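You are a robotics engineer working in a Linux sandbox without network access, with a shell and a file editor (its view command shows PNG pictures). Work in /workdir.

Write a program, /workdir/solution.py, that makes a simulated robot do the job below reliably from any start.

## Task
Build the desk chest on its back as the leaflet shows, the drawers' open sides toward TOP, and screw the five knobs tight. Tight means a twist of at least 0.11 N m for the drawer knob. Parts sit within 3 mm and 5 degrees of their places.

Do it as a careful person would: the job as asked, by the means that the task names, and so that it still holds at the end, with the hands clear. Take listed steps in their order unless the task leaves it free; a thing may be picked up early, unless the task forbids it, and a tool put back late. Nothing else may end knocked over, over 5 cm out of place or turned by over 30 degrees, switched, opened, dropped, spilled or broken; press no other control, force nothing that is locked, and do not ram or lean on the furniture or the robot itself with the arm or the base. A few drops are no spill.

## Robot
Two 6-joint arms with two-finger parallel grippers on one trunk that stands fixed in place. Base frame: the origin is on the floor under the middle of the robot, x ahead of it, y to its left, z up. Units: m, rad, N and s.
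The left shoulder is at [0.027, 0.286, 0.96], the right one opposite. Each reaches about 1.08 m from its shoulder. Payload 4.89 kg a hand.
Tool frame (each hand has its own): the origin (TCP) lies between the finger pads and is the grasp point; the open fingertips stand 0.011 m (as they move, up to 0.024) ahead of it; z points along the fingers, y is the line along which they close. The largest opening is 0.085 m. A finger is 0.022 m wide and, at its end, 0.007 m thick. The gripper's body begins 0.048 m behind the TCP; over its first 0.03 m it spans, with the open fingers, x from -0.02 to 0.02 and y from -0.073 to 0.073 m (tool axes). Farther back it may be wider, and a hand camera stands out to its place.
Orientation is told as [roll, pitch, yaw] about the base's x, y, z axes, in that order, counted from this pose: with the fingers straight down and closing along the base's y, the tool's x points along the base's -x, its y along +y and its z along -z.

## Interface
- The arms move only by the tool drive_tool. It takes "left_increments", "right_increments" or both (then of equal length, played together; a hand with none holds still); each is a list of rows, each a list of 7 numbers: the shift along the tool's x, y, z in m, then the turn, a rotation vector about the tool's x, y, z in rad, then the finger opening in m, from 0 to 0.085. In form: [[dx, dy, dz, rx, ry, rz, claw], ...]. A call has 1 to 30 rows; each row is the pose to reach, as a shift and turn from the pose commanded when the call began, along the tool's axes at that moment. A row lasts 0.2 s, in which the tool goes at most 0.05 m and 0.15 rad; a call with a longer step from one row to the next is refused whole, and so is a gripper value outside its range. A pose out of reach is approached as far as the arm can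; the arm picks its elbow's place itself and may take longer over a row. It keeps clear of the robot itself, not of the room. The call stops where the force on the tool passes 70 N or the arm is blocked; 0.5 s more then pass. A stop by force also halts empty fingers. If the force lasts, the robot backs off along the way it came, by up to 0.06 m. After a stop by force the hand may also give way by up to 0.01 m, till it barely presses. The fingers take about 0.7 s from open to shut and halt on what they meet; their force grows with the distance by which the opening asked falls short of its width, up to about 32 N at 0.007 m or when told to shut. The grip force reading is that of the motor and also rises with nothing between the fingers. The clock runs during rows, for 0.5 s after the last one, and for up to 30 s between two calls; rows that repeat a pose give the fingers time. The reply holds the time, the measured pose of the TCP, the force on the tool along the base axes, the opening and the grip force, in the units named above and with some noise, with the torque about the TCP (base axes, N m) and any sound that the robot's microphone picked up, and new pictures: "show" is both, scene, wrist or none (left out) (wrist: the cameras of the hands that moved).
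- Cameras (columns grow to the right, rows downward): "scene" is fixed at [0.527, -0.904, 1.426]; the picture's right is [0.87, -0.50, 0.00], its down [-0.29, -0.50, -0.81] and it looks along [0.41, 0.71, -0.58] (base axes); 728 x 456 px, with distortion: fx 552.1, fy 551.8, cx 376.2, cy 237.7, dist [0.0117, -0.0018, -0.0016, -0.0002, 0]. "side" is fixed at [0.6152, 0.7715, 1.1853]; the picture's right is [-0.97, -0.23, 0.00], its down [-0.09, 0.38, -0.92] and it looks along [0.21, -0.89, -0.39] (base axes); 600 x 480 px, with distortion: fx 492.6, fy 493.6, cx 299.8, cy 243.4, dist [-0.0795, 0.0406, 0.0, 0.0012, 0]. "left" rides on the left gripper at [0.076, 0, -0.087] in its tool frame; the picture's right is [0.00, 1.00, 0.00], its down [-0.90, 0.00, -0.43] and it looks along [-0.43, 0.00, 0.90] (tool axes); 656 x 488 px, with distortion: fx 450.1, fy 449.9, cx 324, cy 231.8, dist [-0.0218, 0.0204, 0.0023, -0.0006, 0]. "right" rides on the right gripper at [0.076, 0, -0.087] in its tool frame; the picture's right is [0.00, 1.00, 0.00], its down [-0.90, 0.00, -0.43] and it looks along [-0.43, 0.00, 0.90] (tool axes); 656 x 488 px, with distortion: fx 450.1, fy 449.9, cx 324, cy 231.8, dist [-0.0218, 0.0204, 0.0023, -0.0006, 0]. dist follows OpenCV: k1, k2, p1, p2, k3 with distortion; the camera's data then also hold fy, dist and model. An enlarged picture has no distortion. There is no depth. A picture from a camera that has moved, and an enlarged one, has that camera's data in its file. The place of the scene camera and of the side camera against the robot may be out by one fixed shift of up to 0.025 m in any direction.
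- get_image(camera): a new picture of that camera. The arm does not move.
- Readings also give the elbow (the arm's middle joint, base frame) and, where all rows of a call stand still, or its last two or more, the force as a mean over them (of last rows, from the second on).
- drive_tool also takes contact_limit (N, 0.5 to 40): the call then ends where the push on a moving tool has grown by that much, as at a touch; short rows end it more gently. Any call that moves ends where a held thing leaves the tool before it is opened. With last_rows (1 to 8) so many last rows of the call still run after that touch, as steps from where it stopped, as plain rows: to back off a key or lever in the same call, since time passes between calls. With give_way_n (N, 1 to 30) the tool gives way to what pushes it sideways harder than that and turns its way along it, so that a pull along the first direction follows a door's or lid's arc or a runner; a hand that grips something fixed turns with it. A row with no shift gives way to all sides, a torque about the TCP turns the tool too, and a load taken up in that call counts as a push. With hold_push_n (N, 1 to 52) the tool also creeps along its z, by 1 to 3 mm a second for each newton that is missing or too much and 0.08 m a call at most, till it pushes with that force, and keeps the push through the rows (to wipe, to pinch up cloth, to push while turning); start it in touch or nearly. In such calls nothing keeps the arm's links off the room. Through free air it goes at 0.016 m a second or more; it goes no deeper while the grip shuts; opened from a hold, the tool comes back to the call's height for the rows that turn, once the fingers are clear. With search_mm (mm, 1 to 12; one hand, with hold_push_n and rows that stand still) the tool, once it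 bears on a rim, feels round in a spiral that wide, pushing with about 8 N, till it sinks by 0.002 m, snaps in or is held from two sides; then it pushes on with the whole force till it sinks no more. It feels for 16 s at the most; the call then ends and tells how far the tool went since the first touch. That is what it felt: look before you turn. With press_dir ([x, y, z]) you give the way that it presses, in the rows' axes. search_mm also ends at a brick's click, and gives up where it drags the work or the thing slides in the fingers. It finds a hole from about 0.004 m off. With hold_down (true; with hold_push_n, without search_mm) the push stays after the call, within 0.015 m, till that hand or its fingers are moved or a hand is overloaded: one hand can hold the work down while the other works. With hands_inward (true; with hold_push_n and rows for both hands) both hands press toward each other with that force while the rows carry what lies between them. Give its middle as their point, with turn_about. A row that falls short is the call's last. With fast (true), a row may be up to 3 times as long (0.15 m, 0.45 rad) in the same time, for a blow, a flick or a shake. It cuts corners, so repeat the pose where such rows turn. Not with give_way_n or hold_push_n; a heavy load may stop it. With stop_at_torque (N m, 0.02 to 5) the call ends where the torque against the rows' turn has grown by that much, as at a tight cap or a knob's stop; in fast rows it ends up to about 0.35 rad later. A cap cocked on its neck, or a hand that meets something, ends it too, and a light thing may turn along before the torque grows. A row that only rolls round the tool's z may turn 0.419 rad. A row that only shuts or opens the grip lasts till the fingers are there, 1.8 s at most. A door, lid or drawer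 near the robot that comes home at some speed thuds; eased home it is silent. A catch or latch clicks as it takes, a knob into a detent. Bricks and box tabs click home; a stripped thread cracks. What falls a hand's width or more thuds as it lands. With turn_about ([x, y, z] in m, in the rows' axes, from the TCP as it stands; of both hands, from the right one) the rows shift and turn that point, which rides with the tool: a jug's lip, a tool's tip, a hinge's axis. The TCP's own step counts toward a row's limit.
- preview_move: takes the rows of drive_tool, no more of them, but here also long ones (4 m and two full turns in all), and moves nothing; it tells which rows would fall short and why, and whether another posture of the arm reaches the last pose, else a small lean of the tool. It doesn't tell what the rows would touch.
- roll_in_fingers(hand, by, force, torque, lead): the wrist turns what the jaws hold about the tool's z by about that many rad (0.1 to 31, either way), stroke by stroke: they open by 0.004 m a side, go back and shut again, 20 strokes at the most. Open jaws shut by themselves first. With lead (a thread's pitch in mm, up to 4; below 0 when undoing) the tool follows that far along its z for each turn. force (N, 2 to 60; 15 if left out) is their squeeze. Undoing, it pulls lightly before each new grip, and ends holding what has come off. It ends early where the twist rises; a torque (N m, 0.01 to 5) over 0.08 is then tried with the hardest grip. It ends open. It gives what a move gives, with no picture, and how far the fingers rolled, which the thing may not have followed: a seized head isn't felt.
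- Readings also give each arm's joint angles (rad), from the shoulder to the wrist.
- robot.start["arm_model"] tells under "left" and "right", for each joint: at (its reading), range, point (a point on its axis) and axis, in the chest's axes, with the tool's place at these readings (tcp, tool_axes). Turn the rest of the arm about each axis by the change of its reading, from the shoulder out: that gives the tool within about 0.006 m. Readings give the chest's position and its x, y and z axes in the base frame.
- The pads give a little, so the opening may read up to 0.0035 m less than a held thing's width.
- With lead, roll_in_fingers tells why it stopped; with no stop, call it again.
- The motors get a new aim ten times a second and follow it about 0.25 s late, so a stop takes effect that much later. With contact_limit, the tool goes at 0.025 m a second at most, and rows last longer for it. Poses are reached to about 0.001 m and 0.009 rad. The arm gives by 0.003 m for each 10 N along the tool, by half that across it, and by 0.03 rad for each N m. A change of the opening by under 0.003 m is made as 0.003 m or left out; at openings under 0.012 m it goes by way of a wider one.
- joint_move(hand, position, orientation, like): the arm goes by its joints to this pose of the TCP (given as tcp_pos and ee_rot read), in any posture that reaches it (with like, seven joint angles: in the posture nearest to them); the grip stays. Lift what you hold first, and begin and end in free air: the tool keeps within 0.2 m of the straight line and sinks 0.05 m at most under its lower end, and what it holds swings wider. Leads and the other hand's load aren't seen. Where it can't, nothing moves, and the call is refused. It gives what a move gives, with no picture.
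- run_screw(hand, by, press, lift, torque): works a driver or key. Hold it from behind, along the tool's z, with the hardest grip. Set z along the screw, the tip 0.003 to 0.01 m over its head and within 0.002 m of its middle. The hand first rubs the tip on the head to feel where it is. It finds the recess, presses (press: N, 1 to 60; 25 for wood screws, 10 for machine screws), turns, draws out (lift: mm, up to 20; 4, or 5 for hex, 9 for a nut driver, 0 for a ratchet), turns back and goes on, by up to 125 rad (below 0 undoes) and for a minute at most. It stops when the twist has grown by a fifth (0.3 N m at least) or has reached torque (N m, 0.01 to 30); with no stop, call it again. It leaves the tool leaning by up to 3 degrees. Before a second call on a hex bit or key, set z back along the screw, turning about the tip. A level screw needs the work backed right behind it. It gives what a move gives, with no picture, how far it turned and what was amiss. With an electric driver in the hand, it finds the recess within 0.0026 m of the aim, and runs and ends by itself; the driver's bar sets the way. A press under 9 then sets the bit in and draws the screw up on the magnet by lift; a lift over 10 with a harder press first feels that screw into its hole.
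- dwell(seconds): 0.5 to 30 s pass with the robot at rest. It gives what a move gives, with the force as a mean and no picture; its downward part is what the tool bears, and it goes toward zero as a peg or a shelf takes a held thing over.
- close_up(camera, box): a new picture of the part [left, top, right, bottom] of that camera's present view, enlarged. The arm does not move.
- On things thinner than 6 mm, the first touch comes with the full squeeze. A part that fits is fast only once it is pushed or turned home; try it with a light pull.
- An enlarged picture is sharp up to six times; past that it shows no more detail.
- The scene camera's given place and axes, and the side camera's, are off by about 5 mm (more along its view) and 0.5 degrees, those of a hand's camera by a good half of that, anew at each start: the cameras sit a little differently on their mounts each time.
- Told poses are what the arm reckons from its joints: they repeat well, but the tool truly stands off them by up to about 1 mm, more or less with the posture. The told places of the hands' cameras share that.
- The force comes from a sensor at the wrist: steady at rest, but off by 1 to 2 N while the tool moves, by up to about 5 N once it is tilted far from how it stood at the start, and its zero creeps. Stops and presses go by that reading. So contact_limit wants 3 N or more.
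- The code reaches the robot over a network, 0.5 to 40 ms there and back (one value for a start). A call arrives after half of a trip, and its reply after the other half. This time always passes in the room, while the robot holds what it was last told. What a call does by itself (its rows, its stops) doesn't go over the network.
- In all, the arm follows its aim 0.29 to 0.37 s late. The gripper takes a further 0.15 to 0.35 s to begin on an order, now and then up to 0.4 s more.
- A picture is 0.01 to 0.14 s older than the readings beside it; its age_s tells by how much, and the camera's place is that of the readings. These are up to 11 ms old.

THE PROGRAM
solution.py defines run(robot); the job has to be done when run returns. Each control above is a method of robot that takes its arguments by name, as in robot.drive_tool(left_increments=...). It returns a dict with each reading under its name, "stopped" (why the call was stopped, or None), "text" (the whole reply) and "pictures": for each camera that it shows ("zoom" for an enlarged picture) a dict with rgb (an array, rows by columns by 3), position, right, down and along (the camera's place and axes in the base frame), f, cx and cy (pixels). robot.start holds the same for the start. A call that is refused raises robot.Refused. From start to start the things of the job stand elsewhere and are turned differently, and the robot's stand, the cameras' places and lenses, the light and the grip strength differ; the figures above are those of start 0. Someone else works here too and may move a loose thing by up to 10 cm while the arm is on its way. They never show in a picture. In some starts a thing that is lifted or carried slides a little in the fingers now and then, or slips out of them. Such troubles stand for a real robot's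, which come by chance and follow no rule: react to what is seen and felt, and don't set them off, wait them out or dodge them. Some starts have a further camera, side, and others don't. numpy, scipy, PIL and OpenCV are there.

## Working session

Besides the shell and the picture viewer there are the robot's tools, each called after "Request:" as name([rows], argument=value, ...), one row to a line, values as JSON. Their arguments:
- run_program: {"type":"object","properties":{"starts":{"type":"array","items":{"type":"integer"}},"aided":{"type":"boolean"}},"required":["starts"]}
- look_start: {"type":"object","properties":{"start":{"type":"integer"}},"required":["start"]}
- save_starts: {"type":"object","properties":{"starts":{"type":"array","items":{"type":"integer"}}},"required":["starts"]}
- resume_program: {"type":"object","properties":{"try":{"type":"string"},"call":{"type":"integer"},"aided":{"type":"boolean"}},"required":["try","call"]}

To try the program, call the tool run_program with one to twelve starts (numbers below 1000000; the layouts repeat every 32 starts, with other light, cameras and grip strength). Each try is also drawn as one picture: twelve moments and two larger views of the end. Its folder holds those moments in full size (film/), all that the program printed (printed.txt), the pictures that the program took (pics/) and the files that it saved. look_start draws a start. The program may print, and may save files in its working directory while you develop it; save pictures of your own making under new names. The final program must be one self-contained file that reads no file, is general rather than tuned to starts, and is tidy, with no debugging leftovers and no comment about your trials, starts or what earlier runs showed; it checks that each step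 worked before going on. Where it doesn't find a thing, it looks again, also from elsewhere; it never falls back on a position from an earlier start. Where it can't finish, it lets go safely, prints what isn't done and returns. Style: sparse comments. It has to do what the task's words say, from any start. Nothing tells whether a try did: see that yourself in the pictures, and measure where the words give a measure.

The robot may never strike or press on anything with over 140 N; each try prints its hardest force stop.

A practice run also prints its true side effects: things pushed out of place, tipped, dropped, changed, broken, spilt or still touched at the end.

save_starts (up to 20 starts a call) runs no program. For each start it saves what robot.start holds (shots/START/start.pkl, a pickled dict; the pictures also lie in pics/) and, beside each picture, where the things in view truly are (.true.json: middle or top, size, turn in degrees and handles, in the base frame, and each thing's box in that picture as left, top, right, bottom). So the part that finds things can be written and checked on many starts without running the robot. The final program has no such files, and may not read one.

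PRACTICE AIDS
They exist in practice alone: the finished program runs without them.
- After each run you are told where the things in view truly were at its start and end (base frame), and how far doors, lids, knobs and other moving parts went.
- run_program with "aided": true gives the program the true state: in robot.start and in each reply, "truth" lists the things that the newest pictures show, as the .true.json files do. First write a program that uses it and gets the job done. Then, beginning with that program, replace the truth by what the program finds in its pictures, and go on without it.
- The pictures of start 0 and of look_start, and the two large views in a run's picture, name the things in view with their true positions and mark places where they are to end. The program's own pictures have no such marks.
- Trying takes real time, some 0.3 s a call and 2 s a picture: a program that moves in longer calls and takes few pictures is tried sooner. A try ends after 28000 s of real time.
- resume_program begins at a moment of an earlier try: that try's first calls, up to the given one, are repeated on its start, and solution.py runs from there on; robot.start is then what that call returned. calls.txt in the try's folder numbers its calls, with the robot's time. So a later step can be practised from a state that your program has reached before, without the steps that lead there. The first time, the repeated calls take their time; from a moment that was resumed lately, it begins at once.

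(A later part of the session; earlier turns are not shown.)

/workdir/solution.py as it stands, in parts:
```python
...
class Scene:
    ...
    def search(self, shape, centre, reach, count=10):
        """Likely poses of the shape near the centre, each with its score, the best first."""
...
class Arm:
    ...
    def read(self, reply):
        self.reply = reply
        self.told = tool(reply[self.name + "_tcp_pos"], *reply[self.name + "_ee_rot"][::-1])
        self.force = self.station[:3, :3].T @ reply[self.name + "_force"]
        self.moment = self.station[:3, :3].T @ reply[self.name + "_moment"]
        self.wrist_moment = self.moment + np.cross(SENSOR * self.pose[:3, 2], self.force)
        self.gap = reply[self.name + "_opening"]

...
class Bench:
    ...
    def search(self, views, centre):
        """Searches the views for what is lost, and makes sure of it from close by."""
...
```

```bash
cd /workdir && grep -v "^ check .*_rev_\|^ search" runs/064_start206/log.txt | grep -n "" | sed -n '55,400p' | grep -v ":    [0-9]* [lr] " | cut -c1-200; cat src/b_shapes.py | sed -n 1,148p
```

```text
56: check 031_study_r knob ok s0.63 vis0.58 d[-0.4  0.6 -0.1][20 18 62] truth[0 0 0] y-21.0 t18
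57:PLAN knob T[-0.1615 -0.0738  0.0127][-0.23 -0.24 -1.51] aside 4.20 r w23 tip[-3  0 -5] tilt0.05 -> T[-0.025  -0.24    0.0115][ 0.    0.   -0.79]
59: last look d[ 0.  -0.1  0. ][0 0 0]
63:TROUBLE the fingers did not get hold of a knob
72:ADVANCE call 93 open 16
75: check 041_study_r top ok s0.63 vis0.58 d[0.1 0.5 0.4][-2  0  4] truth[ 0  1 -1] y-80.0 t90
76:PLAN top T[-0.1806  0.0574  0.0167][ 1.23 -1.13 -1.01]  NONE
77: LANE False 10 T[-0.182   0.0574  0.0167][ 1.23 -1.13 -1.01] T[-0.232  -0.0326  0.0167][ 1.23 -1.13 -1.01] 5s
80: check 043_study_r knob ok s0.64 vis0.56 d[0.2 0.2 0. ][-17  28 -47] truth[0 0 0] y-21.0 t19
81:PLAN knob T[-0.1616 -0.0741  0.0128][-0.25 -0.27 -1.5 ] aside 4.12 r w23 tip[ 3  0 -5] tilt0.06 -> T[-0.025  -0.24    0.0115][0. 0. 0.]
83: last look d[-0.   0.1  0. ][0 0 0]
87:TROUBLE the fingers did not get hold of a knob
96:ADVANCE call 121 open 16
99: check 053_study_r top ok s0.64 vis0.58 d[0.4 0.9 0.4][-3 -1  4] truth[ 0  1 -1] y-80.0 t90
100:PLAN top T[-0.1806  0.0572  0.0168][ 1.23 -1.14 -1.01]  NONE
101: LANE False 10 T[-0.182   0.0572  0.0168][ 1.23 -1.14 -1.01] T[-0.232  -0.0328  0.0168][ 1.23 -1.14 -1.01] 5s
104: check 055_study_r knob ok s0.62 vis0.57 d[ 0.5 -0.5  0.8][ 9 36 24] truth[0 0 0] y-21.0 t20
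105:PLAN knob T[-0.1625 -0.0742  0.0139][-0.25 -0.27 -1.47] aside 4.34 r w23 tip[-3  0 -2] tilt0.17 -> T[-0.025  -0.24    0.0115][-0.   -0.   -1.57]
107: last look d[0. 0. 0.][0 0 0]
111:TROUBLE the fingers did not get hold of a knob
120:ADVANCE call 149 open 16
123: check 065_study_r top ok s0.64 vis0.58 d[0.3 0.5 0.3][-2  0  3] truth[ 0  1 -1] y-80.0 t90
124:PLAN top T[-0.1805  0.0572  0.0165][ 1.23 -1.14 -1.01]  NONE
125: LANE False 10 T[-0.182   0.0572  0.0165][ 1.23 -1.14 -1.01] T[-0.232  -0.0328  0.0165][ 1.23 -1.14 -1.01] 6s
128: check 067_study_r knob ok s0.62 vis0.56 d[ 0.2 -0.   0.2][ -9  18 -23] truth[-1  0  1] y-20.0 t20
129:PLAN knob T[-0.1618 -0.0741  0.0131][-0.26 -0.29 -1.43] aside 4.48 r w23 tip[2 0 0] tilt0.14 -> T[-0.025  -0.24    0.0115][0. 0. 0.]
131: last look d[ 0.  0. -0.][0 0 0]
135:TROUBLE the fingers did not get hold of a knob
144:ADVANCE call 177 open 16
147: check 077_study_r top ok s0.63 vis0.58 d[0.6 1.  0.5][-4 -1  6] truth[ 0  1 -1] y-80.0 t90
148:PLAN top T[-0.1805  0.057   0.0167][ 1.23 -1.14 -1.01]  NONE
149: LANE False 10 T[-0.182   0.057   0.0167][ 1.23 -1.14 -1.01] T[-0.232  -0.033   0.0167][ 1.23 -1.14 -1.01] 5s
152: check 079_study_r knob ok s0.64 vis0.56 d[ 0.7 -0.5  0.8][ 9 20 23] truth[0 0 0] y-20.0 t21
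153:PLAN knob T[-0.162  -0.0743  0.0136][-0.26 -0.29 -1.46] aside 4.60 r w23 tip[-4  0 -1] tilt0.36 -> T[-0.025  -0.24    0.0115][-0.   -0.   -1.57]
154: LANE False 15 T[-0.162  -0.0743  0.0136][-0.26 -0.29 -1.46] T[-0.102  -0.2043  0.0136][-0.26 -0.29 -1.46] 1s
156: last look d[ 0.1 -0.   0. ][0 0 0]
160:TROUBLE the fingers did not get hold of a knob
169:ADVANCE call 205 open 16
172: check 089_study_r top ok s0.60 vis0.58 d[-0.7 -4.6  0.3][  4  -6 -31] truth[ 0 -1 -2] y-81.0 t90
173:PLAN top T[-0.1819  0.0577  0.0078][ 1.27 -1.11 -1.07]  NONE
174: LANE False 10 T[-0.182   0.0577  0.0078][ 1.27 -1.11 -1.07] T[-0.232  -0.0323  0.0078][ 1.24 -1.15 -1.12] 5s
177: check 091_study_r knob ok s0.63 vis0.60 d[ 0.2 -0.1  0. ][   0    0 -366] truth[0 0 0] y-24.0 t0
178:PLAN knob T[-0.1615 -0.0792  0.0114][ 0.   -0.    0.88] aside 3.81 r w23 tip[-2  0 -5] tilt0.20 -> T[-0.025  -0.24    0.0115][0. 0. 0.]
179: LANE False 11 T[-0.162  -0.0792  0.0114][ 0.   -0.    0.88] T[-0.122  -0.1792  0.0114][ 0.   -0.    0.88] 1s
181: last look d[ 0.1 -0.   0. ][0 0 0]
187: regard 94 True s0.54/0.54 d[ 0.1  0.2 -0.5][0 3 0] TAKEN truth[1 1 0] y-134.0 t0
193:ADVANCE call 227 open 16
196: check 096_study_r top ok s0.66 vis0.56 d[ 0.2 -1.9 -0.3][  4   8 -22] truth[0 1 0] y-80.0 t90
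197:PLAN top T[-0.1816  0.0574  0.0059][ 1.29 -1.1  -1.08]  NONE
198: LANE False 14 T[-0.182   0.0574  0.0059][ 1.29 -1.1  -1.08] T[-0.232  -0.0326  0.0059][ 1.08 -1.4  -1.38] 5s
216:ADVANCE call 259 open 16
219: check 109_study_r top ok s0.61 vis0.61 d[-0.7 -0.6 -0. ][-2  3  6] truth[0 1 1] y-101.0 t90
220:PLAN top T[-0.229  -0.0202  0.0052][1.29 1.06 1.08]  5.81 l w12 tip[60  0 17] tilt1.58 -> top
223: last look d[-0.  0. -0.][0 0 0]
229: regard 113 False s0.56/0.56 d[2.  0.2 1.8][ 0 -1  0] TAKEN truth[ 0  1 -1] y90.0 t180
238: regard 115 True s0.56/0.56 d[ 0.3  0.1 -0.4][ 0 -1  0] TAKEN truth[ 1  0 -1] y90.0 t180
245: check 117_home_l top seated s0.61 vis0.47 d[ 0.7 -0.3 -0.1][-5  7 -2] truth[ 0 -1 -1] y90.0 t180
248:END ['right divider', 'left divider', 'lower divider', 'right foot', 'left foot', 'drawer 1', 'drawer 2', 'drawer 3', 'drawer 4', 'drawer 5', 'knob 1', 'knob 2', 'knob 3', 'knob 4', 'knob 5']


# ---------------------------------------------------------------- the shapes of the things

HALF_TURNS = frame(turn=PI * np.array([0 * X, X, Y, Z]))
SPINS = upright(0 * Z, np.arange(36) * PI / 18)
PANEL_TOP, RACK_TOP, RIM = 0.010, 0.018, 0.095
KNOB_WIDTH, STUD, DRAWER_HEIGHT = 0.023, 0.009, 0.085


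def edge_points(a, b, one, other, spacing=0.004):
    """Points along an edge, each with the edge's direction and the normals of its two faces."""
    a, b = np.array(a, float), np.array(b, float)
    count = max(1, round(norm(b - a) / spacing))
    return [(a + (b - a) * (k + 0.5) / count, unit(b - a), one, other) for k in range(count)]


def prism_edges(outline, bottom, top, spacing=0.004):
    """The edges of an upright prism on an anticlockwise outline, without the hollow upright ones."""
    points = vectors(*np.transpose(outline), 0)
    outward = unit(np.cross(np.roll(points, -1, 0) - points, Z))
    edges = []
    for a, b, before, out in zip(points, np.roll(points, -1, 0), np.roll(outward, 1, 0), outward):
        edges += edge_points(a + top * Z, b + top * Z, out, Z, spacing)
        edges += edge_points(a + bottom * Z, b + bottom * Z, out, -Z, spacing)
        if np.cross(before, out)[2] > 0.5:
            edges += edge_points(a + bottom * Z, a + top * Z, before, out, spacing)
    return edges


def rectangle(length, width):
    return np.array([(-1, -1), (1, -1), (1, 1), (-1, 1)]) * (length / 2, width / 2)


def notches(places, y, mouth, bottom, depth):
    """Corners of notches in a face at y, in anticlockwise order."""
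    way = -np.sign(y)
    return [(x + way * dx / 2, y + way * dy) for x in sorted(places, reverse=y > 0)
            for dx, dy in ((-mouth, 0), (-bottom, depth), (bottom, depth), (mouth, 0))]


def tongue(x, thickness, root):
    """Corners of a board's end at x with its dovetail, in anticlockwise order."""
    way = np.sign(x)
    half = [(0, thickness), (0, root), (0.006, root + 0.002)]
    return ([(x + way * dx, -way * dy / 2) for dx, dy in half] + [(x + way * dx, way * dy / 2) for dx, dy in half[::-1]])


def face_points(box, faces=(X, -X, Y, -Y, Z, -Z)):
    """Points on faces of a box, in the form of points on edges."""
    grids = [[[way] if way else np.linspace(-1, 1, 3 + 2 * int(half / 0.03) + 2)[1:-1] for way, half in zip(face, box.half)]
             for face in faces]
    return np.array([(point, face, face, face) for face, grid in zip(faces, grids)
                     for point in carry(box.pose, table(*grid) * box.half)])


def pale(red, yellow):
    """Like the next two, it takes hues as measured against those of the back panel."""
    return (red > -0.13) & (red < 0.11 + 0.6 * yellow) & (red > 0.4 * yellow - 0.13)


def brown(red, yellow):
    return (red > -0.1) & (red > 0.02 + 0.55 * yellow)


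def brass(red, yellow):
    return (yellow > 0.28) & (red < 0.5 * yellow - 0.08)


class Shape:
    """A kind of thing, in a frame at its middle with z up as it stands in the chest."""

    def __init__(self, name, body, edges, turns=(0,), solids=None, guide=0.085, skin=None):
        self.name, self.body, self.guide = name, body, guide
        self.skin = skin or {pale: face_points(body)}
        self.edges, self.turns, self.solids = np.array(edges), HALF_TURNS[list(turns)], solids or [body]
        self.variants = HALF_TURNS[{1: [0, 1, 2, 3], 2: [0, 3], 4: [0]}[len(turns)]]
        self.height = 2 * body.half[2]
        self.core = carry(body.pose, table(*(np.linspace(-1, 1, 2 + int(half / 0.012)) * max(half - 0.004, 0.001)
                                             for half in body.half)))

    def boxes(self, T):
        return [Box(T @ box.pose, box.half) for box in self.solids]


def prism(name, outline, length, width, height, turns, guide=0.085, tint=pale):
    body = block(length, (-width / 2, width / 2), (-height / 2, height / 2))
    return Shape(name, body, prism_edges(outline, -height / 2, height / 2), turns, None, guide, {tint: face_points(body)})


def board(name, front, back):
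    outline = (notches(back, -0.006, 0.011, 0.011, 0.003) + tongue(0.1165, 0.012, 0.008)
               + notches(front, 0.006, 0.011, 0.011, 0.003) + tongue(-0.1165, 0.012, 0.008))
    return prism(name, outline, (-0.1165, 0.1165), 0.012, 0.085, (0, 2))


def drawer(name, length):
    """The front is up and the open side toward -y."""
    x, y, z, front, wall = length / 2, 0.025, DRAWER_HEIGHT / 2, DRAWER_HEIGHT / 2 - 0.010, 0.005
    edges = prism_edges(rectangle(length, 2 * y), -z, z)
    ring = vectors(*rectangle(length, 2 * y).T, front)
    for a, b, out in zip(ring, np.roll(ring, -1, 0), (-Y, X, Y, -X)):
        edges += edge_points(a, b, out, out)
    mouth = [(wall - x, -y, front), (wall - x, -y, wall - z), (x - wall, -y, wall - z), (x - wall, -y, front)]
    for a, b in zip(mouth, mouth[1:]):
        edges += edge_points(a, b, -Y, -Y)
    solids = [block((-x, x), (-y, y), (front, z)), block((-x, x), (y - wall, y), (-z, z)),
              block((-x, x), (-y, y), (-z, wall - z)), block((-x, wall - x), (-y, y), (-z, z)),
              block((x - wall, x), (-y, y), (-z, z)), block((-0.003, 0.003), (-0.003, 0.003), (z, z + STUD))]
    skin = {brown: face_points(solids[0]), pale: face_points(block((-x, x), (-y, y), (-z, front)), (X, -X, Y, -Y, -Z))}
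    return Shape(name, block((-x, x), (-y, y), (-z, z)), edges, solids=solids, skin=skin)


def knob():
    profile = np.array([(3, -11.5), (8.5, -11.5), (8.5, -8), (6, -3), (11.5, -0.5), (11.5, 7.7), (7.9, 11.8), (0, 11.8)]) / 1000
    normals = unit(np.diff(profile, axis=0)[:, ::-1] * (1, -1))
    edges = []
    for k, angle in itertools.product((0, 1, 2, 4, 5, 6), np.arange(0, 2 * PI, PI / 12)):
        spin = np.array([(math.cos(angle), math.sin(angle), 0), Z])
        edges.append((profile[k] @ spin, np.cross(Z, spin[0]), normals[max(k - 1, 0)] @ spin, normals[k] @ spin))
    solids = [block((-0.0105, 0.0105), (-0.0105, 0.0105), (-0.0005, 0.010)),
              block((-0.006, 0.006), (-0.006, 0.006), (-0.0115, 0))]
    return Shape("knob", block(*[(-0.0115, 0.0115)] * 3), edges, solids=solids, guide=STUD,
                 skin={brass: np.array([(point, Z, Z, -Z) for point in table(*[(-0.006, 0, 0.006)] * 2, (-0.007, 0.004))])})


SLOTS = (-0.069, -0.006, 0.057)
SIDE = prism("side", [(-0.0825, -0.007), *tongue(0.0765, 0.014, 0.007), *notches(SLOTS, 0.007, 0.009, 0.011, 0.0065),
                      (-0.0825, 0.007)], (-0.0825, 0.0765), 0.014, 0.090, (0,), guide=0.005)
FLOOR, TOP, SHELF = board("floor", [0], []), board("top", [], [-0.0405, 0.0405]), board("shelf", [-0.0405, 0.0405], [0])
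DIVIDER = prism("divider", rectangle(0.056, 0.010), (-0.028, 0.028), 0.010, 0.085, (0, 1, 2, 3))
FOOT = prism("foot", [*rectangle(0.0194, 0.0274), (-0.0097, 0.004), (-0.0035, 0.005), (-0.0035, -0.005), (-0.0097, -0.004)],
             (-0.010, 0.010), 0.028, 0.085, (0, 1), tint=brown)
SMALL, WIDE, KNOB = drawer("small drawer", 0.070), drawer("wide drawer", 0.110), knob()
LEAFLET = prism("leaflet", rectangle(0.42, 0.002), (-0.21, 0.21), 0.002, 0.297, (0,))
BOARDS, DRAWERS = (FLOOR, TOP, SHELF), (SMALL, WIDE)

BENCH = block((-0.25, 0.45), (-0.65, 0.65), (-0.05, 0))
PANEL = block((-0.0907, 0.0963), (-0.14, 0.14), (0, PANEL_TOP))
STOPS = [block((-0.111, 0.117), (-0.048, 0.048), (0, PANEL_TOP)), block((-0.043, 0.033), (-0.16, 0.16), (0, PANEL_TOP))]
RACK = block((-0.203, 0.14), (0.187, 0.453), (0, RACK_TOP))
FIXTURES = [BENCH, PANEL, *STOPS, RACK]
CHEST = block((-0.0825, 0.0965), (-0.1375, 0.1375), (0, RIM + KNOB.height))


def likenesses(shape, T):
    """The poses in which the shape looks just as it does at T."""
    return T @ (SPINS if shape is KNOB else shape.turns)
```

View /workdir/runs/064_start206/film.png

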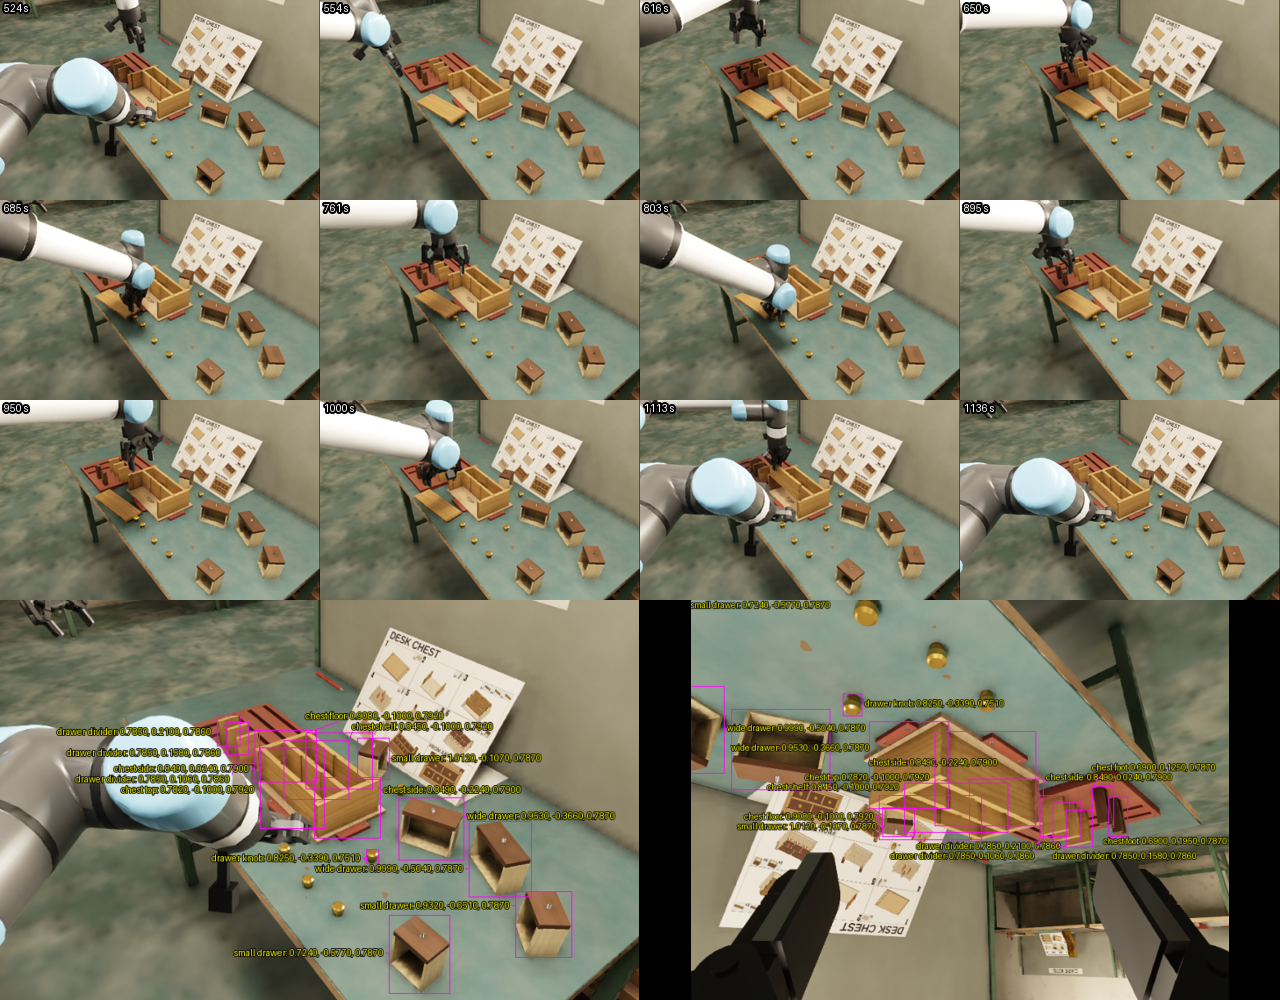

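```bash
cd /workdir && cat src/?_*.py > solution.py && cp -r src tmp/src_1700 && python3 - <<'E'
import ast,re,collections
s=open('solution.py').read()
t=ast.parse(s)
print('lines',s.count('\n'),'long',[i+1 for i,l in enumerate(s.split('\n')) if len(l)>130])
words=collections.Counter(re.findall(r'[A-Za-z_]\w*',s))
defs=set()
for n in ast.walk(t):
    if isinstance(n,(ast.FunctionDef,ast.ClassDef)): defs.add(n.name)
    elif isinstance(n,ast.Name) and isinstance(n.ctx,ast.Store): defs.add(n.id)
    elif isinstance(n,ast.Attribute) and isinstance(n.ctx,ast.Store): defs.add(n.attr)
    elif isinstance(n,ast.arg): defs.add(n.arg)
    elif isinstance(n,ast.alias): defs.add((n.asname or n.name).split('.')[0])
print('once',[d for d in defs if words[d]<2])
# unused locals
for f in ast.walk(t):
    if isinstance(f,ast.FunctionDef):
        st={n.id for n in ast.walk(f) if isinstance(n,ast.Name) and isinstance(n.ctx,ast.Store)}|{a.arg for a in f.args.args}
        ld={n.id for n in ast.walk(f) if isinstance(n,ast.Name) and isinstance(n.ctx,ast.Load)}
        u=st-ld-{'_','self'}
        if u: print(f.name,u)
print([l for l in s.split('\n') if re.search(r'open\(|pickle|truth|aided|imwrite|start ?\d',l)])
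E
grep -n "#" solution.py | grep -v -- "# -----" | cut -c1-170; head -30 solution.py
```

```text
lines 2169 long []
once []
[]
779:SLACK = 0.010  # the least by which the fingers open wider than what they take
780:GIVE = 0.00045  # of the arm, for each newton
781:SENSOR = 0.145  # behind the TCP; the moment about it is free of the force's noise
782:BLANKET = block((-0.6, 0.6), (-0.9, 0.9), (-0.1, 0.1))  # an empty hand travels over all that may stand on the bench
1090:THROAT = table(np.linspace(-0.018, 0.018, 7), 0, -0.041)  # what reaches so far between wide-open fingers bears on their links
1262:                costs[k] = 1.5 / (high - low) + 20 * self.holds.pose[k, 0, 2] ** 2  # a tilted hand feels the twist poorly
1864:        off_middle = abs(carry(bench.left.station, spots)[..., 1]) > 0.13  # right before the trunk no hand can lie level
"""Builds the desk chest on its back: carcass, drawers, knobs.

All work is planned in the frame of the station: origin on the bench under the middle of the back
panel's grooves, x from TOP toward the feet, z up. Each arm measures that frame for itself.
Poses are 4 x 4 matrices; most functions also take stacks of them.
"""
import itertools
import math
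from collections import namedtuple
from functools import cached_property, lru_cache, partial

import cv2
import numpy as np
from scipy.optimize import least_squares
from scipy.sparse import csr_matrix
from scipy.sparse.csgraph import dijkstra
from scipy.spatial.transform import Rotation

PI = math.pi
X, Y, Z = np.eye(3)
DOWN = np.diag([-1.0, 1.0, -1.0, 1.0])
OPEN = 0.085
inv = np.linalg.inv
norm = np.linalg.norm


class Trouble(Exception):
    """A step did not work."""
```

Request:
run_program(starts=[28,29,30,31,321,354,387,420,453,486], aided=false)

```text
start 28: the program ran to its end; ended at 1907 s after 887 calls; force stops 0; side effects: none; picture: runs/065_start28/film.png
truly, at the start (base frame, m): chest side middle [0.739, 0.37, 0.789], turned 90.0 degrees; chest side middle [0.739, 0.315, 0.789], turned -90.0 degrees; chest top middle [0.91, 0.27, 0.787], turned -90.0 degrees; chest shelf middle [0.96, 0.27, 0.787], turned -90.0 degrees; chest floor middle [0.86, 0.27, 0.787], turned -90.0 degrees; drawer divider middle [0.785, 0.26, 0.786], turned -90.0 degrees; drawer divider middle [0.785, 0.208, 0.786], turned -90.0 degrees; drawer divider middle [0.785, 0.156, 0.786], turned -90.0 degrees; chest foot middle [0.69, 0.245, 0.787], turned -90.0 degrees; chest foot middle [0.69, 0.175, 0.787], turned -90.0 degrees; small drawer middle [1.013, 0.003, 0.787], turned 54.0 degrees; small drawer middle [0.72, -0.311, 0.787], turned -91.0 degrees; small drawer middle [1.015, -0.217, 0.787], turned -61.0 degrees; wide drawer middle [0.975, -0.331, 0.787], turned 15.0 degrees; wide drawer middle [0.99, -0.451, 0.787], turned 118.0 degrees; drawer knob middle [0.711, -0.41, 0.751], turned 77.0 degrees
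truly, at the end (base frame, m): chest side middle [0.85, 0.074, 0.79], turned 90.0 degrees; chest side middle [0.848, -0.173, 0.79], turned -90.0 degrees; chest top middle [0.781, -0.049, 0.792], turned -91.0 degrees; chest shelf middle [0.845, -0.05, 0.792], turned -90.0 degrees; chest floor middle [0.908, -0.05, 0.792], turned -90.0 degrees; drawer divider middle [0.876, -0.05, 0.792], turned -90.0 degrees; drawer divider middle [0.813, -0.009, 0.792], turned -91.0 degrees; drawer divider middle [0.812, -0.09, 0.792], turned -91.0 degrees; chest foot middle [0.937, 0.073, 0.792], turned -90.0 degrees; chest foot middle [0.936, -0.174, 0.792], turned -91.0 degrees; small drawer middle [0.813, -0.13, 0.797], turned -92.0 degrees; small drawer middle [0.813, -0.049, 0.797], turned -92.0 degrees; small drawer middle [0.814, 0.031, 0.797], turned -92.0 degrees; wide drawer middle [0.876, -0.111, 0.797], turned -91.0 degrees; wide drawer middle [0.877, 0.011, 0.797], turned -91.0 degrees; drawer knob middle [0.814, 0.031, 0.847], turned 115.0 degrees
Trouble: a knob is no longer where it was
The chest is built and its knobs are tight.

start 29: the program ran to its end; ended at 1934 s after 926 calls; force stops 0; side effects: none; picture: runs/065_start29/film.png
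truly, at the start (base frame, m): chest side middle [0.74, 0.37, 0.789], turned 90.0 degrees; chest side middle [0.739, 0.315, 0.789], turned -90.0 degrees; chest top middle [0.91, 0.27, 0.787], turned -90.0 degrees; chest shelf middle [0.96, 0.27, 0.787], turned -90.0 degrees; chest floor middle [0.86, 0.27, 0.787], turned -90.0 degrees; drawer divider middle [0.785, 0.26, 0.786], turned -90.0 degrees; drawer divider middle [0.785, 0.208, 0.786], turned -90.0 degrees; drawer divider middle [0.785, 0.156, 0.786], turned -90.0 degrees; chest foot middle [0.69, 0.245, 0.787], turned -90.0 degrees; chest foot middle [0.69, 0.175, 0.787], turned -90.0 degrees; small drawer middle [0.756, -0.466, 0.787], turned 20.0 degrees; small drawer middle [0.773, -0.343, 0.787], turned 16.0 degrees; small drawer middle [0.875, -0.302, 0.787], turned -81.0 degrees; wide drawer middle [0.986, -0.272, 0.787], turned -83.0 degrees; wide drawer middle [0.997, -0.387, 0.787], turned 13.0 degrees; drawer knob middle [0.723, -0.246, 0.751], turned 166.0 degrees
truly, at the end (base frame, m): chest side middle [0.849, 0.073, 0.79], turned 90.0 degrees; chest side middle [0.849, -0.174, 0.79], turned -90.0 degrees; chest top middle [0.781, -0.05, 0.792], turned -90.0 degrees; chest shelf middle [0.845, -0.051, 0.792], turned -90.0 degrees; chest floor middle [0.908, -0.051, 0.792], turned -90.0 degrees; drawer divider middle [0.876, -0.051, 0.792], turned -91.0 degrees; drawer divider middle [0.813, -0.01, 0.792], turned -91.0 degrees; drawer divider middle [0.813, -0.091, 0.792], turned -91.0 degrees; chest foot middle [0.936, 0.072, 0.792], turned -90.0 degrees; chest foot middle [0.936, -0.175, 0.792], turned -90.0 degrees; small drawer middle [0.813, -0.131, 0.797], turned -92.0 degrees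; small drawer middle [0.813, -0.051, 0.797], turned -91.0 degrees; small drawer middle [0.813, 0.03, 0.797], turned -91.0 degrees; wide drawer middle [0.877, 0.009, 0.797], turned -91.0 degrees; wide drawer middle [0.876, -0.112, 0.797], turned -91.0 degrees; drawer knob middle [0.876, -0.112, 0.847], turned -171.0 degrees
Trouble: a small drawer is no longer where it was
The chest is built and its knobs are tight.

start 30: the program ran to its end; ended at 1914 s after 906 calls; force stops 0; side effects: none; picture: runs/065_start30/film.png
truly, at the start (base frame, m): chest side middle [0.74, 0.47, 0.789], turned 90.0 degrees; chest side middle [0.739, 0.415, 0.789], turned -90.0 degrees; chest top middle [0.91, 0.37, 0.787], turned -90.0 degrees; chest shelf middle [0.96, 0.37, 0.787], turned -90.0 degrees; chest floor middle [0.86, 0.37, 0.787], turned -90.0 degrees; drawer divider middle [0.785, 0.36, 0.786], turned -90.0 degrees; drawer divider middle [0.785, 0.308, 0.786], turned -90.0 degrees; drawer divider middle [0.785, 0.256, 0.786], turned -90.0 degrees; chest foot middle [0.69, 0.345, 0.787], turned -90.0 degrees; chest foot middle [0.69, 0.275, 0.787], turned -90.0 degrees; small drawer middle [0.7, -0.366, 0.787], turned 96.0 degrees; small drawer middle [0.837, -0.278, 0.787], turned -11.0 degrees; small drawer middle [0.764, -0.145, 0.787], turned -164.0 degrees; wide drawer middle [1.079, -0.189, 0.787], turned 176.0 degrees; wide drawer middle [1.0, -0.345, 0.787], turned 92.0 degrees; drawer knob middle [0.714, -0.062, 0.751], turned 148.0 degrees
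truly, at the end (base frame, m): chest side middle [0.85, 0.173, 0.79], turned 90.0 degrees; chest side middle [0.849, -0.074, 0.79], turned -90.0 degrees; chest top middle [0.781, 0.05, 0.792], turned -90.0 degrees; chest shelf middle [0.845, 0.049, 0.792], turned -90.0 degrees; chest floor middle [0.908, 0.049, 0.792], turned -90.0 degrees; drawer divider middle [0.877, 0.05, 0.792], turned -90.0 degrees; drawer divider middle [0.813, 0.09, 0.792], turned -91.0 degrees; drawer divider middle [0.813, 0.009, 0.792], turned -91.0 degrees; chest foot middle [0.937, 0.173, 0.792], turned -90.0 degrees; chest foot middle [0.936, -0.074, 0.792], turned -91.0 degrees; small drawer middle [0.813, -0.031, 0.797], turned -92.0 degrees; small drawer middle [0.813, 0.05, 0.797], turned -91.0 degrees; small drawer middle [0.814, 0.131, 0.797], turned -92.0 degrees; wide drawer middle [0.877, 0.111, 0.797], turned -91.0 degrees; wide drawer middle [0.876, -0.011, 0.797], turned -91.0 degrees; drawer knob middle [0.877, 0.111, 0.847], turned 157.0 degrees
The chest is built and its knobs are tight.

start 31: the program ran to its end; ended at 2179 s after 1020 calls; force stops 0; side effects: none; picture: runs/065_start31/film.png
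truly, at the start (base frame, m): chest side middle [0.79, 0.42, 0.789], turned 90.0 degrees; chest side middle [0.789, 0.365, 0.789], turned -90.0 degrees; chest top middle [0.96, 0.32, 0.787], turned -90.0 degrees; chest shelf middle [1.01, 0.32, 0.787], turned -90.0 degrees; chest floor middle [0.91, 0.32, 0.787], turned -90.0 degrees; drawer divider middle [0.835, 0.31, 0.786], turned -90.0 degrees; drawer divider middle [0.835, 0.258, 0.786], turned -90.0 degrees; drawer divider middle [0.835, 0.206, 0.786], turned -90.0 degrees; chest foot middle [0.74, 0.295, 0.787], turned -90.0 degrees; chest foot middle [0.74, 0.225, 0.787], turned -90.0 degrees; small drawer middle [1.013, -0.287, 0.787], turned 173.0 degrees; small drawer middle [0.737, -0.276, 0.787], turned 76.0 degrees; small drawer middle [0.737, -0.478, 0.787], turned 32.0 degrees; wide drawer middle [0.708, -0.083, 0.787], turned -109.0 degrees; wide drawer middle [0.895, -0.432, 0.787], turned 163.0 degrees; drawer knob middle [0.793, -0.403, 0.751], turned -47.0 degrees
truly, at the end (base frame, m): chest side middle [0.899, 0.123, 0.79], turned 90.0 degrees; chest side middle [0.899, -0.124, 0.79], turned -90.0 degrees; chest top middle [0.831, -0.001, 0.792], turned -90.0 degrees; chest shelf middle [0.894, -0.001, 0.792], turned -90.0 degrees; chest floor middle [0.957, -0.001, 0.792], turned -90.0 degrees; drawer divider middle [0.926, -0.001, 0.792], turned -90.0 degrees; drawer divider middle [0.863, 0.04, 0.792], turned -90.0 degrees; drawer divider middle [0.863, -0.041, 0.792], turned -91.0 degrees; chest foot middle [0.986, 0.123, 0.792], turned -89.0 degrees; chest foot middle [0.985, -0.124, 0.792], turned -88.0 degrees; small drawer middle [0.862, -0.001, 0.797], turned -90.0 degrees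; small drawer middle [0.863, 0.08, 0.797], turned -91.0 degrees; small drawer middle [0.863, -0.082, 0.797], turned -91.0 degrees; wide drawer middle [0.926, 0.06, 0.797], turned -90.0 degrees; wide drawer middle [0.926, -0.062, 0.797], turned -90.0 degrees; drawer knob middle [0.862, -0.001, 0.847], turned -8.0 degrees
Trouble: a small drawer is no longer where it was
The chest is built and its knobs are tight.

start 321: the program ran to its end; ended at 1880 s after 861 calls; force stops 0; side effects: none; picture: runs/065_start321/film.png
truly, at the start (base frame, m): chest side middle [0.74, 0.32, 0.789], turned 90.0 degrees; chest side middle [0.739, 0.265, 0.789], turned -90.0 degrees; chest top middle [0.91, 0.22, 0.787], turned -90.0 degrees; chest shelf middle [0.96, 0.22, 0.787], turned -90.0 degrees; chest floor middle [0.86, 0.22, 0.787], turned -90.0 degrees; drawer divider middle [0.785, 0.21, 0.786], turned -90.0 degrees; drawer divider middle [0.785, 0.158, 0.786], turned -90.0 degrees; drawer divider middle [0.785, 0.106, 0.786], turned -90.0 degrees; chest foot middle [0.69, 0.195, 0.787], turned -90.0 degrees; chest foot middle [0.69, 0.125, 0.787], turned -90.0 degrees; small drawer middle [0.693, -0.071, 0.787], turned 165.0 degrees; small drawer middle [0.651, -0.452, 0.787], turned -63.0 degrees; small drawer middle [0.858, -0.516, 0.787], turned 99.0 degrees; wide drawer middle [0.92, -0.416, 0.787], turned 11.0 degrees; wide drawer middle [1.018, -0.566, 0.787], turned 165.0 degrees; drawer knob middle [0.71, -0.202, 0.751], turned -125.0 degrees
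truly, at the end (base frame, m): chest side middle [0.85, 0.023, 0.79], turned 90.0 degrees; chest side middle [0.848, -0.224, 0.79], turned -90.0 degrees; chest top middle [0.781, -0.1, 0.792], turned -90.0 degrees; chest shelf middle [0.845, -0.101, 0.792], turned -90.0 degrees; chest floor middle [0.908, -0.1, 0.792], turned -91.0 degrees; drawer divider middle [0.876, -0.1, 0.792], turned -90.0 degrees; drawer divider middle [0.814, -0.06, 0.792], turned -91.0 degrees; drawer divider middle [0.813, -0.141, 0.792], turned -91.0 degrees; chest foot middle [0.937, 0.023, 0.792], turned -90.0 degrees; chest foot middle [0.936, -0.224, 0.792], turned -90.0 degrees; small drawer middle [0.814, -0.019, 0.797], turned -92.0 degrees; small drawer middle [0.813, -0.1, 0.797], turned -91.0 degrees; small drawer middle [0.812, -0.181, 0.797], turned -92.0 degrees; wide drawer middle [0.876, -0.161, 0.797], turned -91.0 degrees; wide drawer middle [0.877, -0.039, 0.797], turned -91.0 degrees; drawer knob middle [0.877, -0.039, 0.847], turned -105.0 degrees
The chest is built and its knobs are tight.

start 354: the program ran to its end; ended at 1880 s after 870 calls; force stops 0; side effects: none; picture: runs/065_start354/film.png
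truly, at the start (base frame, m): chest side middle [0.74, 0.37, 0.789], turned 90.0 degrees; chest side middle [0.739, 0.315, 0.789], turned -90.0 degrees; chest top middle [0.91, 0.27, 0.787], turned -90.0 degrees; chest shelf middle [0.96, 0.27, 0.787], turned -90.0 degrees; chest floor middle [0.86, 0.27, 0.787], turned -90.0 degrees; drawer divider middle [0.785, 0.26, 0.786], turned -90.0 degrees; drawer divider middle [0.785, 0.208, 0.786], turned -90.0 degrees; drawer divider middle [0.785, 0.156, 0.786], turned -90.0 degrees; chest foot middle [0.69, 0.245, 0.787], turned -90.0 degrees; chest foot middle [0.69, 0.175, 0.787], turned -90.0 degrees; small drawer middle [1.027, -0.236, 0.787], turned -10.0 degrees; small drawer middle [1.047, -0.357, 0.787], turned 55.0 degrees; small drawer middle [0.718, -0.328, 0.787], turned -80.0 degrees; wide drawer middle [0.996, -0.524, 0.787], turned 45.0 degrees; wide drawer middle [0.877, -0.308, 0.787], turned -97.0 degrees; drawer knob middle [0.64, -0.094, 0.751], turned -127.0 degrees
truly, at the end (base frame, m): chest side middle [0.85, 0.074, 0.79], turned 90.0 degrees; chest side middle [0.849, -0.173, 0.79], turned -90.0 degrees; chest top middle [0.781, -0.05, 0.792], turned -90.0 degrees; chest shelf middle [0.845, -0.05, 0.792], turned -90.0 degrees; chest floor middle [0.908, -0.05, 0.792], turned -90.0 degrees; drawer divider middle [0.876, -0.05, 0.792], turned -90.0 degrees; drawer divider middle [0.813, -0.009, 0.792], turned -90.0 degrees; drawer divider middle [0.813, -0.09, 0.792], turned -91.0 degrees; chest foot middle [0.936, 0.073, 0.792], turned -90.0 degrees; chest foot middle [0.936, -0.173, 0.792], turned -90.0 degrees; small drawer middle [0.813, -0.05, 0.797], turned -91.0 degrees; small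 drawer middle [0.813, -0.131, 0.797], turned -92.0 degrees; small drawer middle [0.813, 0.031, 0.797], turned -91.0 degrees; wide drawer middle [0.876, -0.111, 0.797], turned -91.0 degrees; wide drawer middle [0.877, 0.011, 0.797], turned -91.0 degrees; drawer knob middle [0.876, -0.111, 0.847], turned -122.0 degrees
The chest is built and its knobs are tight.

start 387: the program ran to its end; ended at 1991 s after 919 calls; force stops 0; side effects: none; picture: runs/065_start387/film.png
truly, at the start (base frame, m): chest side middle [0.74, 0.37, 0.789], turned 90.0 degrees; chest side middle [0.739, 0.315, 0.789], turned -90.0 degrees; chest top middle [0.91, 0.27, 0.787], turned -90.0 degrees; chest shelf middle [0.96, 0.27, 0.787], turned -90.0 degrees; chest floor middle [0.86, 0.27, 0.787], turned -90.0 degrees; drawer divider middle [0.785, 0.26, 0.786], turned -90.0 degrees; drawer divider middle [0.785, 0.208, 0.786], turned -90.0 degrees; drawer divider middle [0.785, 0.156, 0.786], turned -90.0 degrees; chest foot middle [0.69, 0.245, 0.787], turned -90.0 degrees; chest foot middle [0.69, 0.175, 0.787], turned -90.0 degrees; small drawer middle [1.055, -0.276, 0.787], turned -30.0 degrees; small drawer middle [0.683, -0.185, 0.787], turned -32.0 degrees; small drawer middle [0.746, -0.351, 0.787], turned 91.0 degrees; wide drawer middle [0.891, -0.299, 0.787], turned -16.0 degrees; wide drawer middle [0.778, -0.437, 0.787], turned -172.0 degrees; drawer knob middle [0.768, -0.238, 0.751], turned -70.0 degrees
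truly, at the end (base frame, m): chest side middle [0.849, 0.073, 0.79], turned 90.0 degrees; chest side middle [0.848, -0.174, 0.79], turned -90.0 degrees; chest top middle [0.781, -0.051, 0.792], turned -90.0 degrees; chest shelf middle [0.845, -0.051, 0.792], turned -90.0 degrees; chest floor middle [0.907, -0.051, 0.792], turned -90.0 degrees; drawer divider middle [0.876, -0.051, 0.792], turned -90.0 degrees; drawer divider middle [0.813, -0.01, 0.792], turned -90.0 degrees; drawer divider middle [0.813, -0.091, 0.792], turned -91.0 degrees; chest foot middle [0.937, 0.073, 0.792], turned -91.0 degrees; chest foot middle [0.936, -0.174, 0.792], turned -90.0 degrees; small drawer middle [0.813, -0.132, 0.797], turned -91.0 degrees; small drawer middle [0.813, 0.03, 0.797], turned -91.0 degrees; small drawer middle [0.813, -0.051, 0.797], turned -91.0 degrees; wide drawer middle [0.876, -0.112, 0.797], turned -91.0 degrees; wide drawer middle [0.876, 0.011, 0.797], turned -90.0 degrees; drawer knob middle [0.876, -0.112, 0.847], turned -73.0 degrees
Trouble: a side slipped out of the fingers
The chest is built and its knobs are tight.

start 420: the program ran to its end; ended at 1984 s after 943 calls; force stops 0; side effects: none; picture: runs/065_start420/film.png
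truly, at the start (base frame, m): chest side middle [0.79, 0.32, 0.789], turned 90.0 degrees; chest side middle [0.789, 0.265, 0.789], turned -90.0 degrees; chest top middle [0.96, 0.22, 0.787], turned -90.0 degrees; chest shelf middle [1.01, 0.22, 0.787], turned -90.0 degrees; chest floor middle [0.91, 0.22, 0.787], turned -90.0 degrees; drawer divider middle [0.835, 0.21, 0.786], turned -90.0 degrees; drawer divider middle [0.835, 0.158, 0.786], turned -90.0 degrees; drawer divider middle [0.835, 0.106, 0.786], turned -90.0 degrees; chest foot middle [0.74, 0.195, 0.787], turned -90.0 degrees; chest foot middle [0.74, 0.125, 0.787], turned -90.0 degrees; small drawer middle [0.737, -0.28, 0.787], turned -163.0 degrees; small drawer middle [0.719, -0.545, 0.787], turned -21.0 degrees; small drawer middle [0.905, -0.402, 0.787], turned 88.0 degrees; wide drawer middle [1.131, -0.428, 0.787], turned 27.0 degrees; wide drawer middle [0.887, -0.576, 0.787], turned -61.0 degrees; drawer knob middle [0.915, -0.313, 0.751], turned -33.0 degrees
truly, at the end (base frame, m): chest side middle [0.9, 0.023, 0.79], turned 90.0 degrees; chest side middle [0.899, -0.224, 0.79], turned -90.0 degrees; chest top middle [0.832, -0.101, 0.792], turned -90.0 degrees; chest shelf middle [0.895, -0.101, 0.792], turned -90.0 degrees; chest floor middle [0.958, -0.101, 0.792], turned -90.0 degrees; drawer divider middle [0.926, -0.101, 0.792], turned -90.0 degrees; drawer divider middle [0.863, -0.06, 0.792], turned -91.0 degrees; drawer divider middle [0.863, -0.141, 0.792], turned -91.0 degrees; chest foot middle [0.986, 0.023, 0.792], turned -90.0 degrees; chest foot middle [0.986, -0.225, 0.792], turned -90.0 degrees; small drawer middle [0.864, -0.02, 0.797], turned -91.0 degrees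; small drawer middle [0.863, -0.181, 0.797], turned -92.0 degrees; small drawer middle [0.863, -0.101, 0.797], turned -91.0 degrees; wide drawer middle [0.926, -0.162, 0.797], turned -91.0 degrees; wide drawer middle [0.927, -0.041, 0.797], turned -90.0 degrees; drawer knob middle [0.926, -0.162, 0.847], turned -21.0 degrees
The chest is built and its knobs are tight.

start 453: the program ran to its end; ended at 2100 s after 1022 calls; force stops 0; side effects: none; picture: runs/065_start453/film.png
truly, at the start (base frame, m): chest side middle [0.79, 0.37, 0.789], turned 90.0 degrees; chest side middle [0.789, 0.315, 0.789], turned -90.0 degrees; chest top middle [0.96, 0.27, 0.787], turned -90.0 degrees; chest shelf middle [1.01, 0.27, 0.787], turned -90.0 degrees; chest floor middle [0.91, 0.27, 0.787], turned -90.0 degrees; drawer divider middle [0.835, 0.26, 0.786], turned -90.0 degrees; drawer divider middle [0.835, 0.208, 0.786], turned -90.0 degrees; drawer divider middle [0.835, 0.156, 0.786], turned -90.0 degrees; chest foot middle [0.74, 0.245, 0.787], turned -90.0 degrees; chest foot middle [0.74, 0.175, 0.787], turned -90.0 degrees; small drawer middle [0.787, -0.391, 0.787], turned -109.0 degrees; small drawer middle [0.886, -0.292, 0.787], turned 127.0 degrees; small drawer middle [0.721, -0.239, 0.787], turned 94.0 degrees; wide drawer middle [1.062, -0.293, 0.787], turned -96.0 degrees; wide drawer middle [1.127, -0.492, 0.787], turned -180.0 degrees; drawer knob middle [0.714, -0.547, 0.751], turned 76.0 degrees
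truly, at the end (base frame, m): chest side middle [0.9, 0.073, 0.79], turned 90.0 degrees; chest side middle [0.899, -0.174, 0.79], turned -90.0 degrees; chest top middle [0.832, -0.05, 0.792], turned -90.0 degrees; chest shelf middle [0.895, -0.05, 0.792], turned -90.0 degrees; chest floor middle [0.958, -0.051, 0.792], turned -90.0 degrees; drawer divider middle [0.927, -0.051, 0.792], turned -90.0 degrees; drawer divider middle [0.864, -0.009, 0.792], turned -91.0 degrees; drawer divider middle [0.863, -0.09, 0.792], turned -91.0 degrees; chest foot middle [0.987, 0.073, 0.792], turned -90.0 degrees; chest foot middle [0.986, -0.174, 0.792], turned -89.0 degrees; small drawer middle [0.863, -0.131, 0.797], turned -92.0 degrees; small drawer middle [0.864, 0.031, 0.797], turned -92.0 degrees; small drawer middle [0.864, -0.05, 0.797], turned -91.0 degrees; wide drawer middle [0.927, -0.112, 0.797], turned -91.0 degrees; wide drawer middle [0.927, 0.011, 0.797], turned -91.0 degrees; drawer knob middle [0.863, -0.131, 0.847], turned 123.0 degrees
The chest is built and its knobs are tight.

start 486: the program ran to its end; ended at 1959 s after 889 calls; force stops 0; side effects: none; picture: runs/065_start486/film.png
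truly, at the start (base frame, m): chest side middle [0.74, 0.42, 0.789], turned 90.0 degrees; chest side middle [0.739, 0.365, 0.789], turned -90.0 degrees; chest top middle [0.91, 0.32, 0.787], turned -90.0 degrees; chest shelf middle [0.96, 0.32, 0.787], turned -90.0 degrees; chest floor middle [0.86, 0.32, 0.787], turned -90.0 degrees; drawer divider middle [0.785, 0.31, 0.786], turned -90.0 degrees; drawer divider middle [0.785, 0.258, 0.786], turned -90.0 degrees; drawer divider middle [0.785, 0.206, 0.786], turned -90.0 degrees; chest foot middle [0.69, 0.295, 0.787], turned -90.0 degrees; chest foot middle [0.69, 0.225, 0.787], turned -90.0 degrees; small drawer middle [0.678, -0.018, 0.787], turned -74.0 degrees; small drawer middle [0.926, -0.513, 0.787], turned -70.0 degrees; small drawer middle [0.785, -0.491, 0.787], turned -45.0 degrees; wide drawer middle [0.731, -0.238, 0.787], turned -24.0 degrees; wide drawer middle [0.926, -0.304, 0.787], turned 125.0 degrees; drawer knob middle [0.827, -0.231, 0.751], turned -13.0 degrees
truly, at the end (base frame, m): chest side middle [0.849, 0.123, 0.79], turned 90.0 degrees; chest side middle [0.848, -0.124, 0.79], turned -90.0 degrees; chest top middle [0.781, 0.0, 0.792], turned -90.0 degrees; chest shelf middle [0.845, -0.001, 0.792], turned -90.0 degrees; chest floor middle [0.908, -0.001, 0.792], turned -90.0 degrees; drawer divider middle [0.876, -0.001, 0.792], turned -90.0 degrees; drawer divider middle [0.813, 0.04, 0.792], turned -90.0 degrees; drawer divider middle [0.813, -0.041, 0.792], turned -90.0 degrees; chest foot middle [0.936, 0.123, 0.792], turned -90.0 degrees; chest foot middle [0.936, -0.124, 0.792], turned -90.0 degrees; small drawer middle [0.813, 0.081, 0.797], turned -91.0 degrees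; small drawer middle [0.813, -0.081, 0.797], turned -92.0 degrees; small drawer middle [0.813, 0.0, 0.797], turned -91.0 degrees; wide drawer middle [0.876, 0.06, 0.797], turned -91.0 degrees; wide drawer middle [0.876, -0.061, 0.797], turned -91.0 degrees; drawer knob middle [0.813, 0.081, 0.847], turned 16.0 degrees
Trouble: a wide drawer is no longer where it was
The chest is built and its knobs are tight.
```

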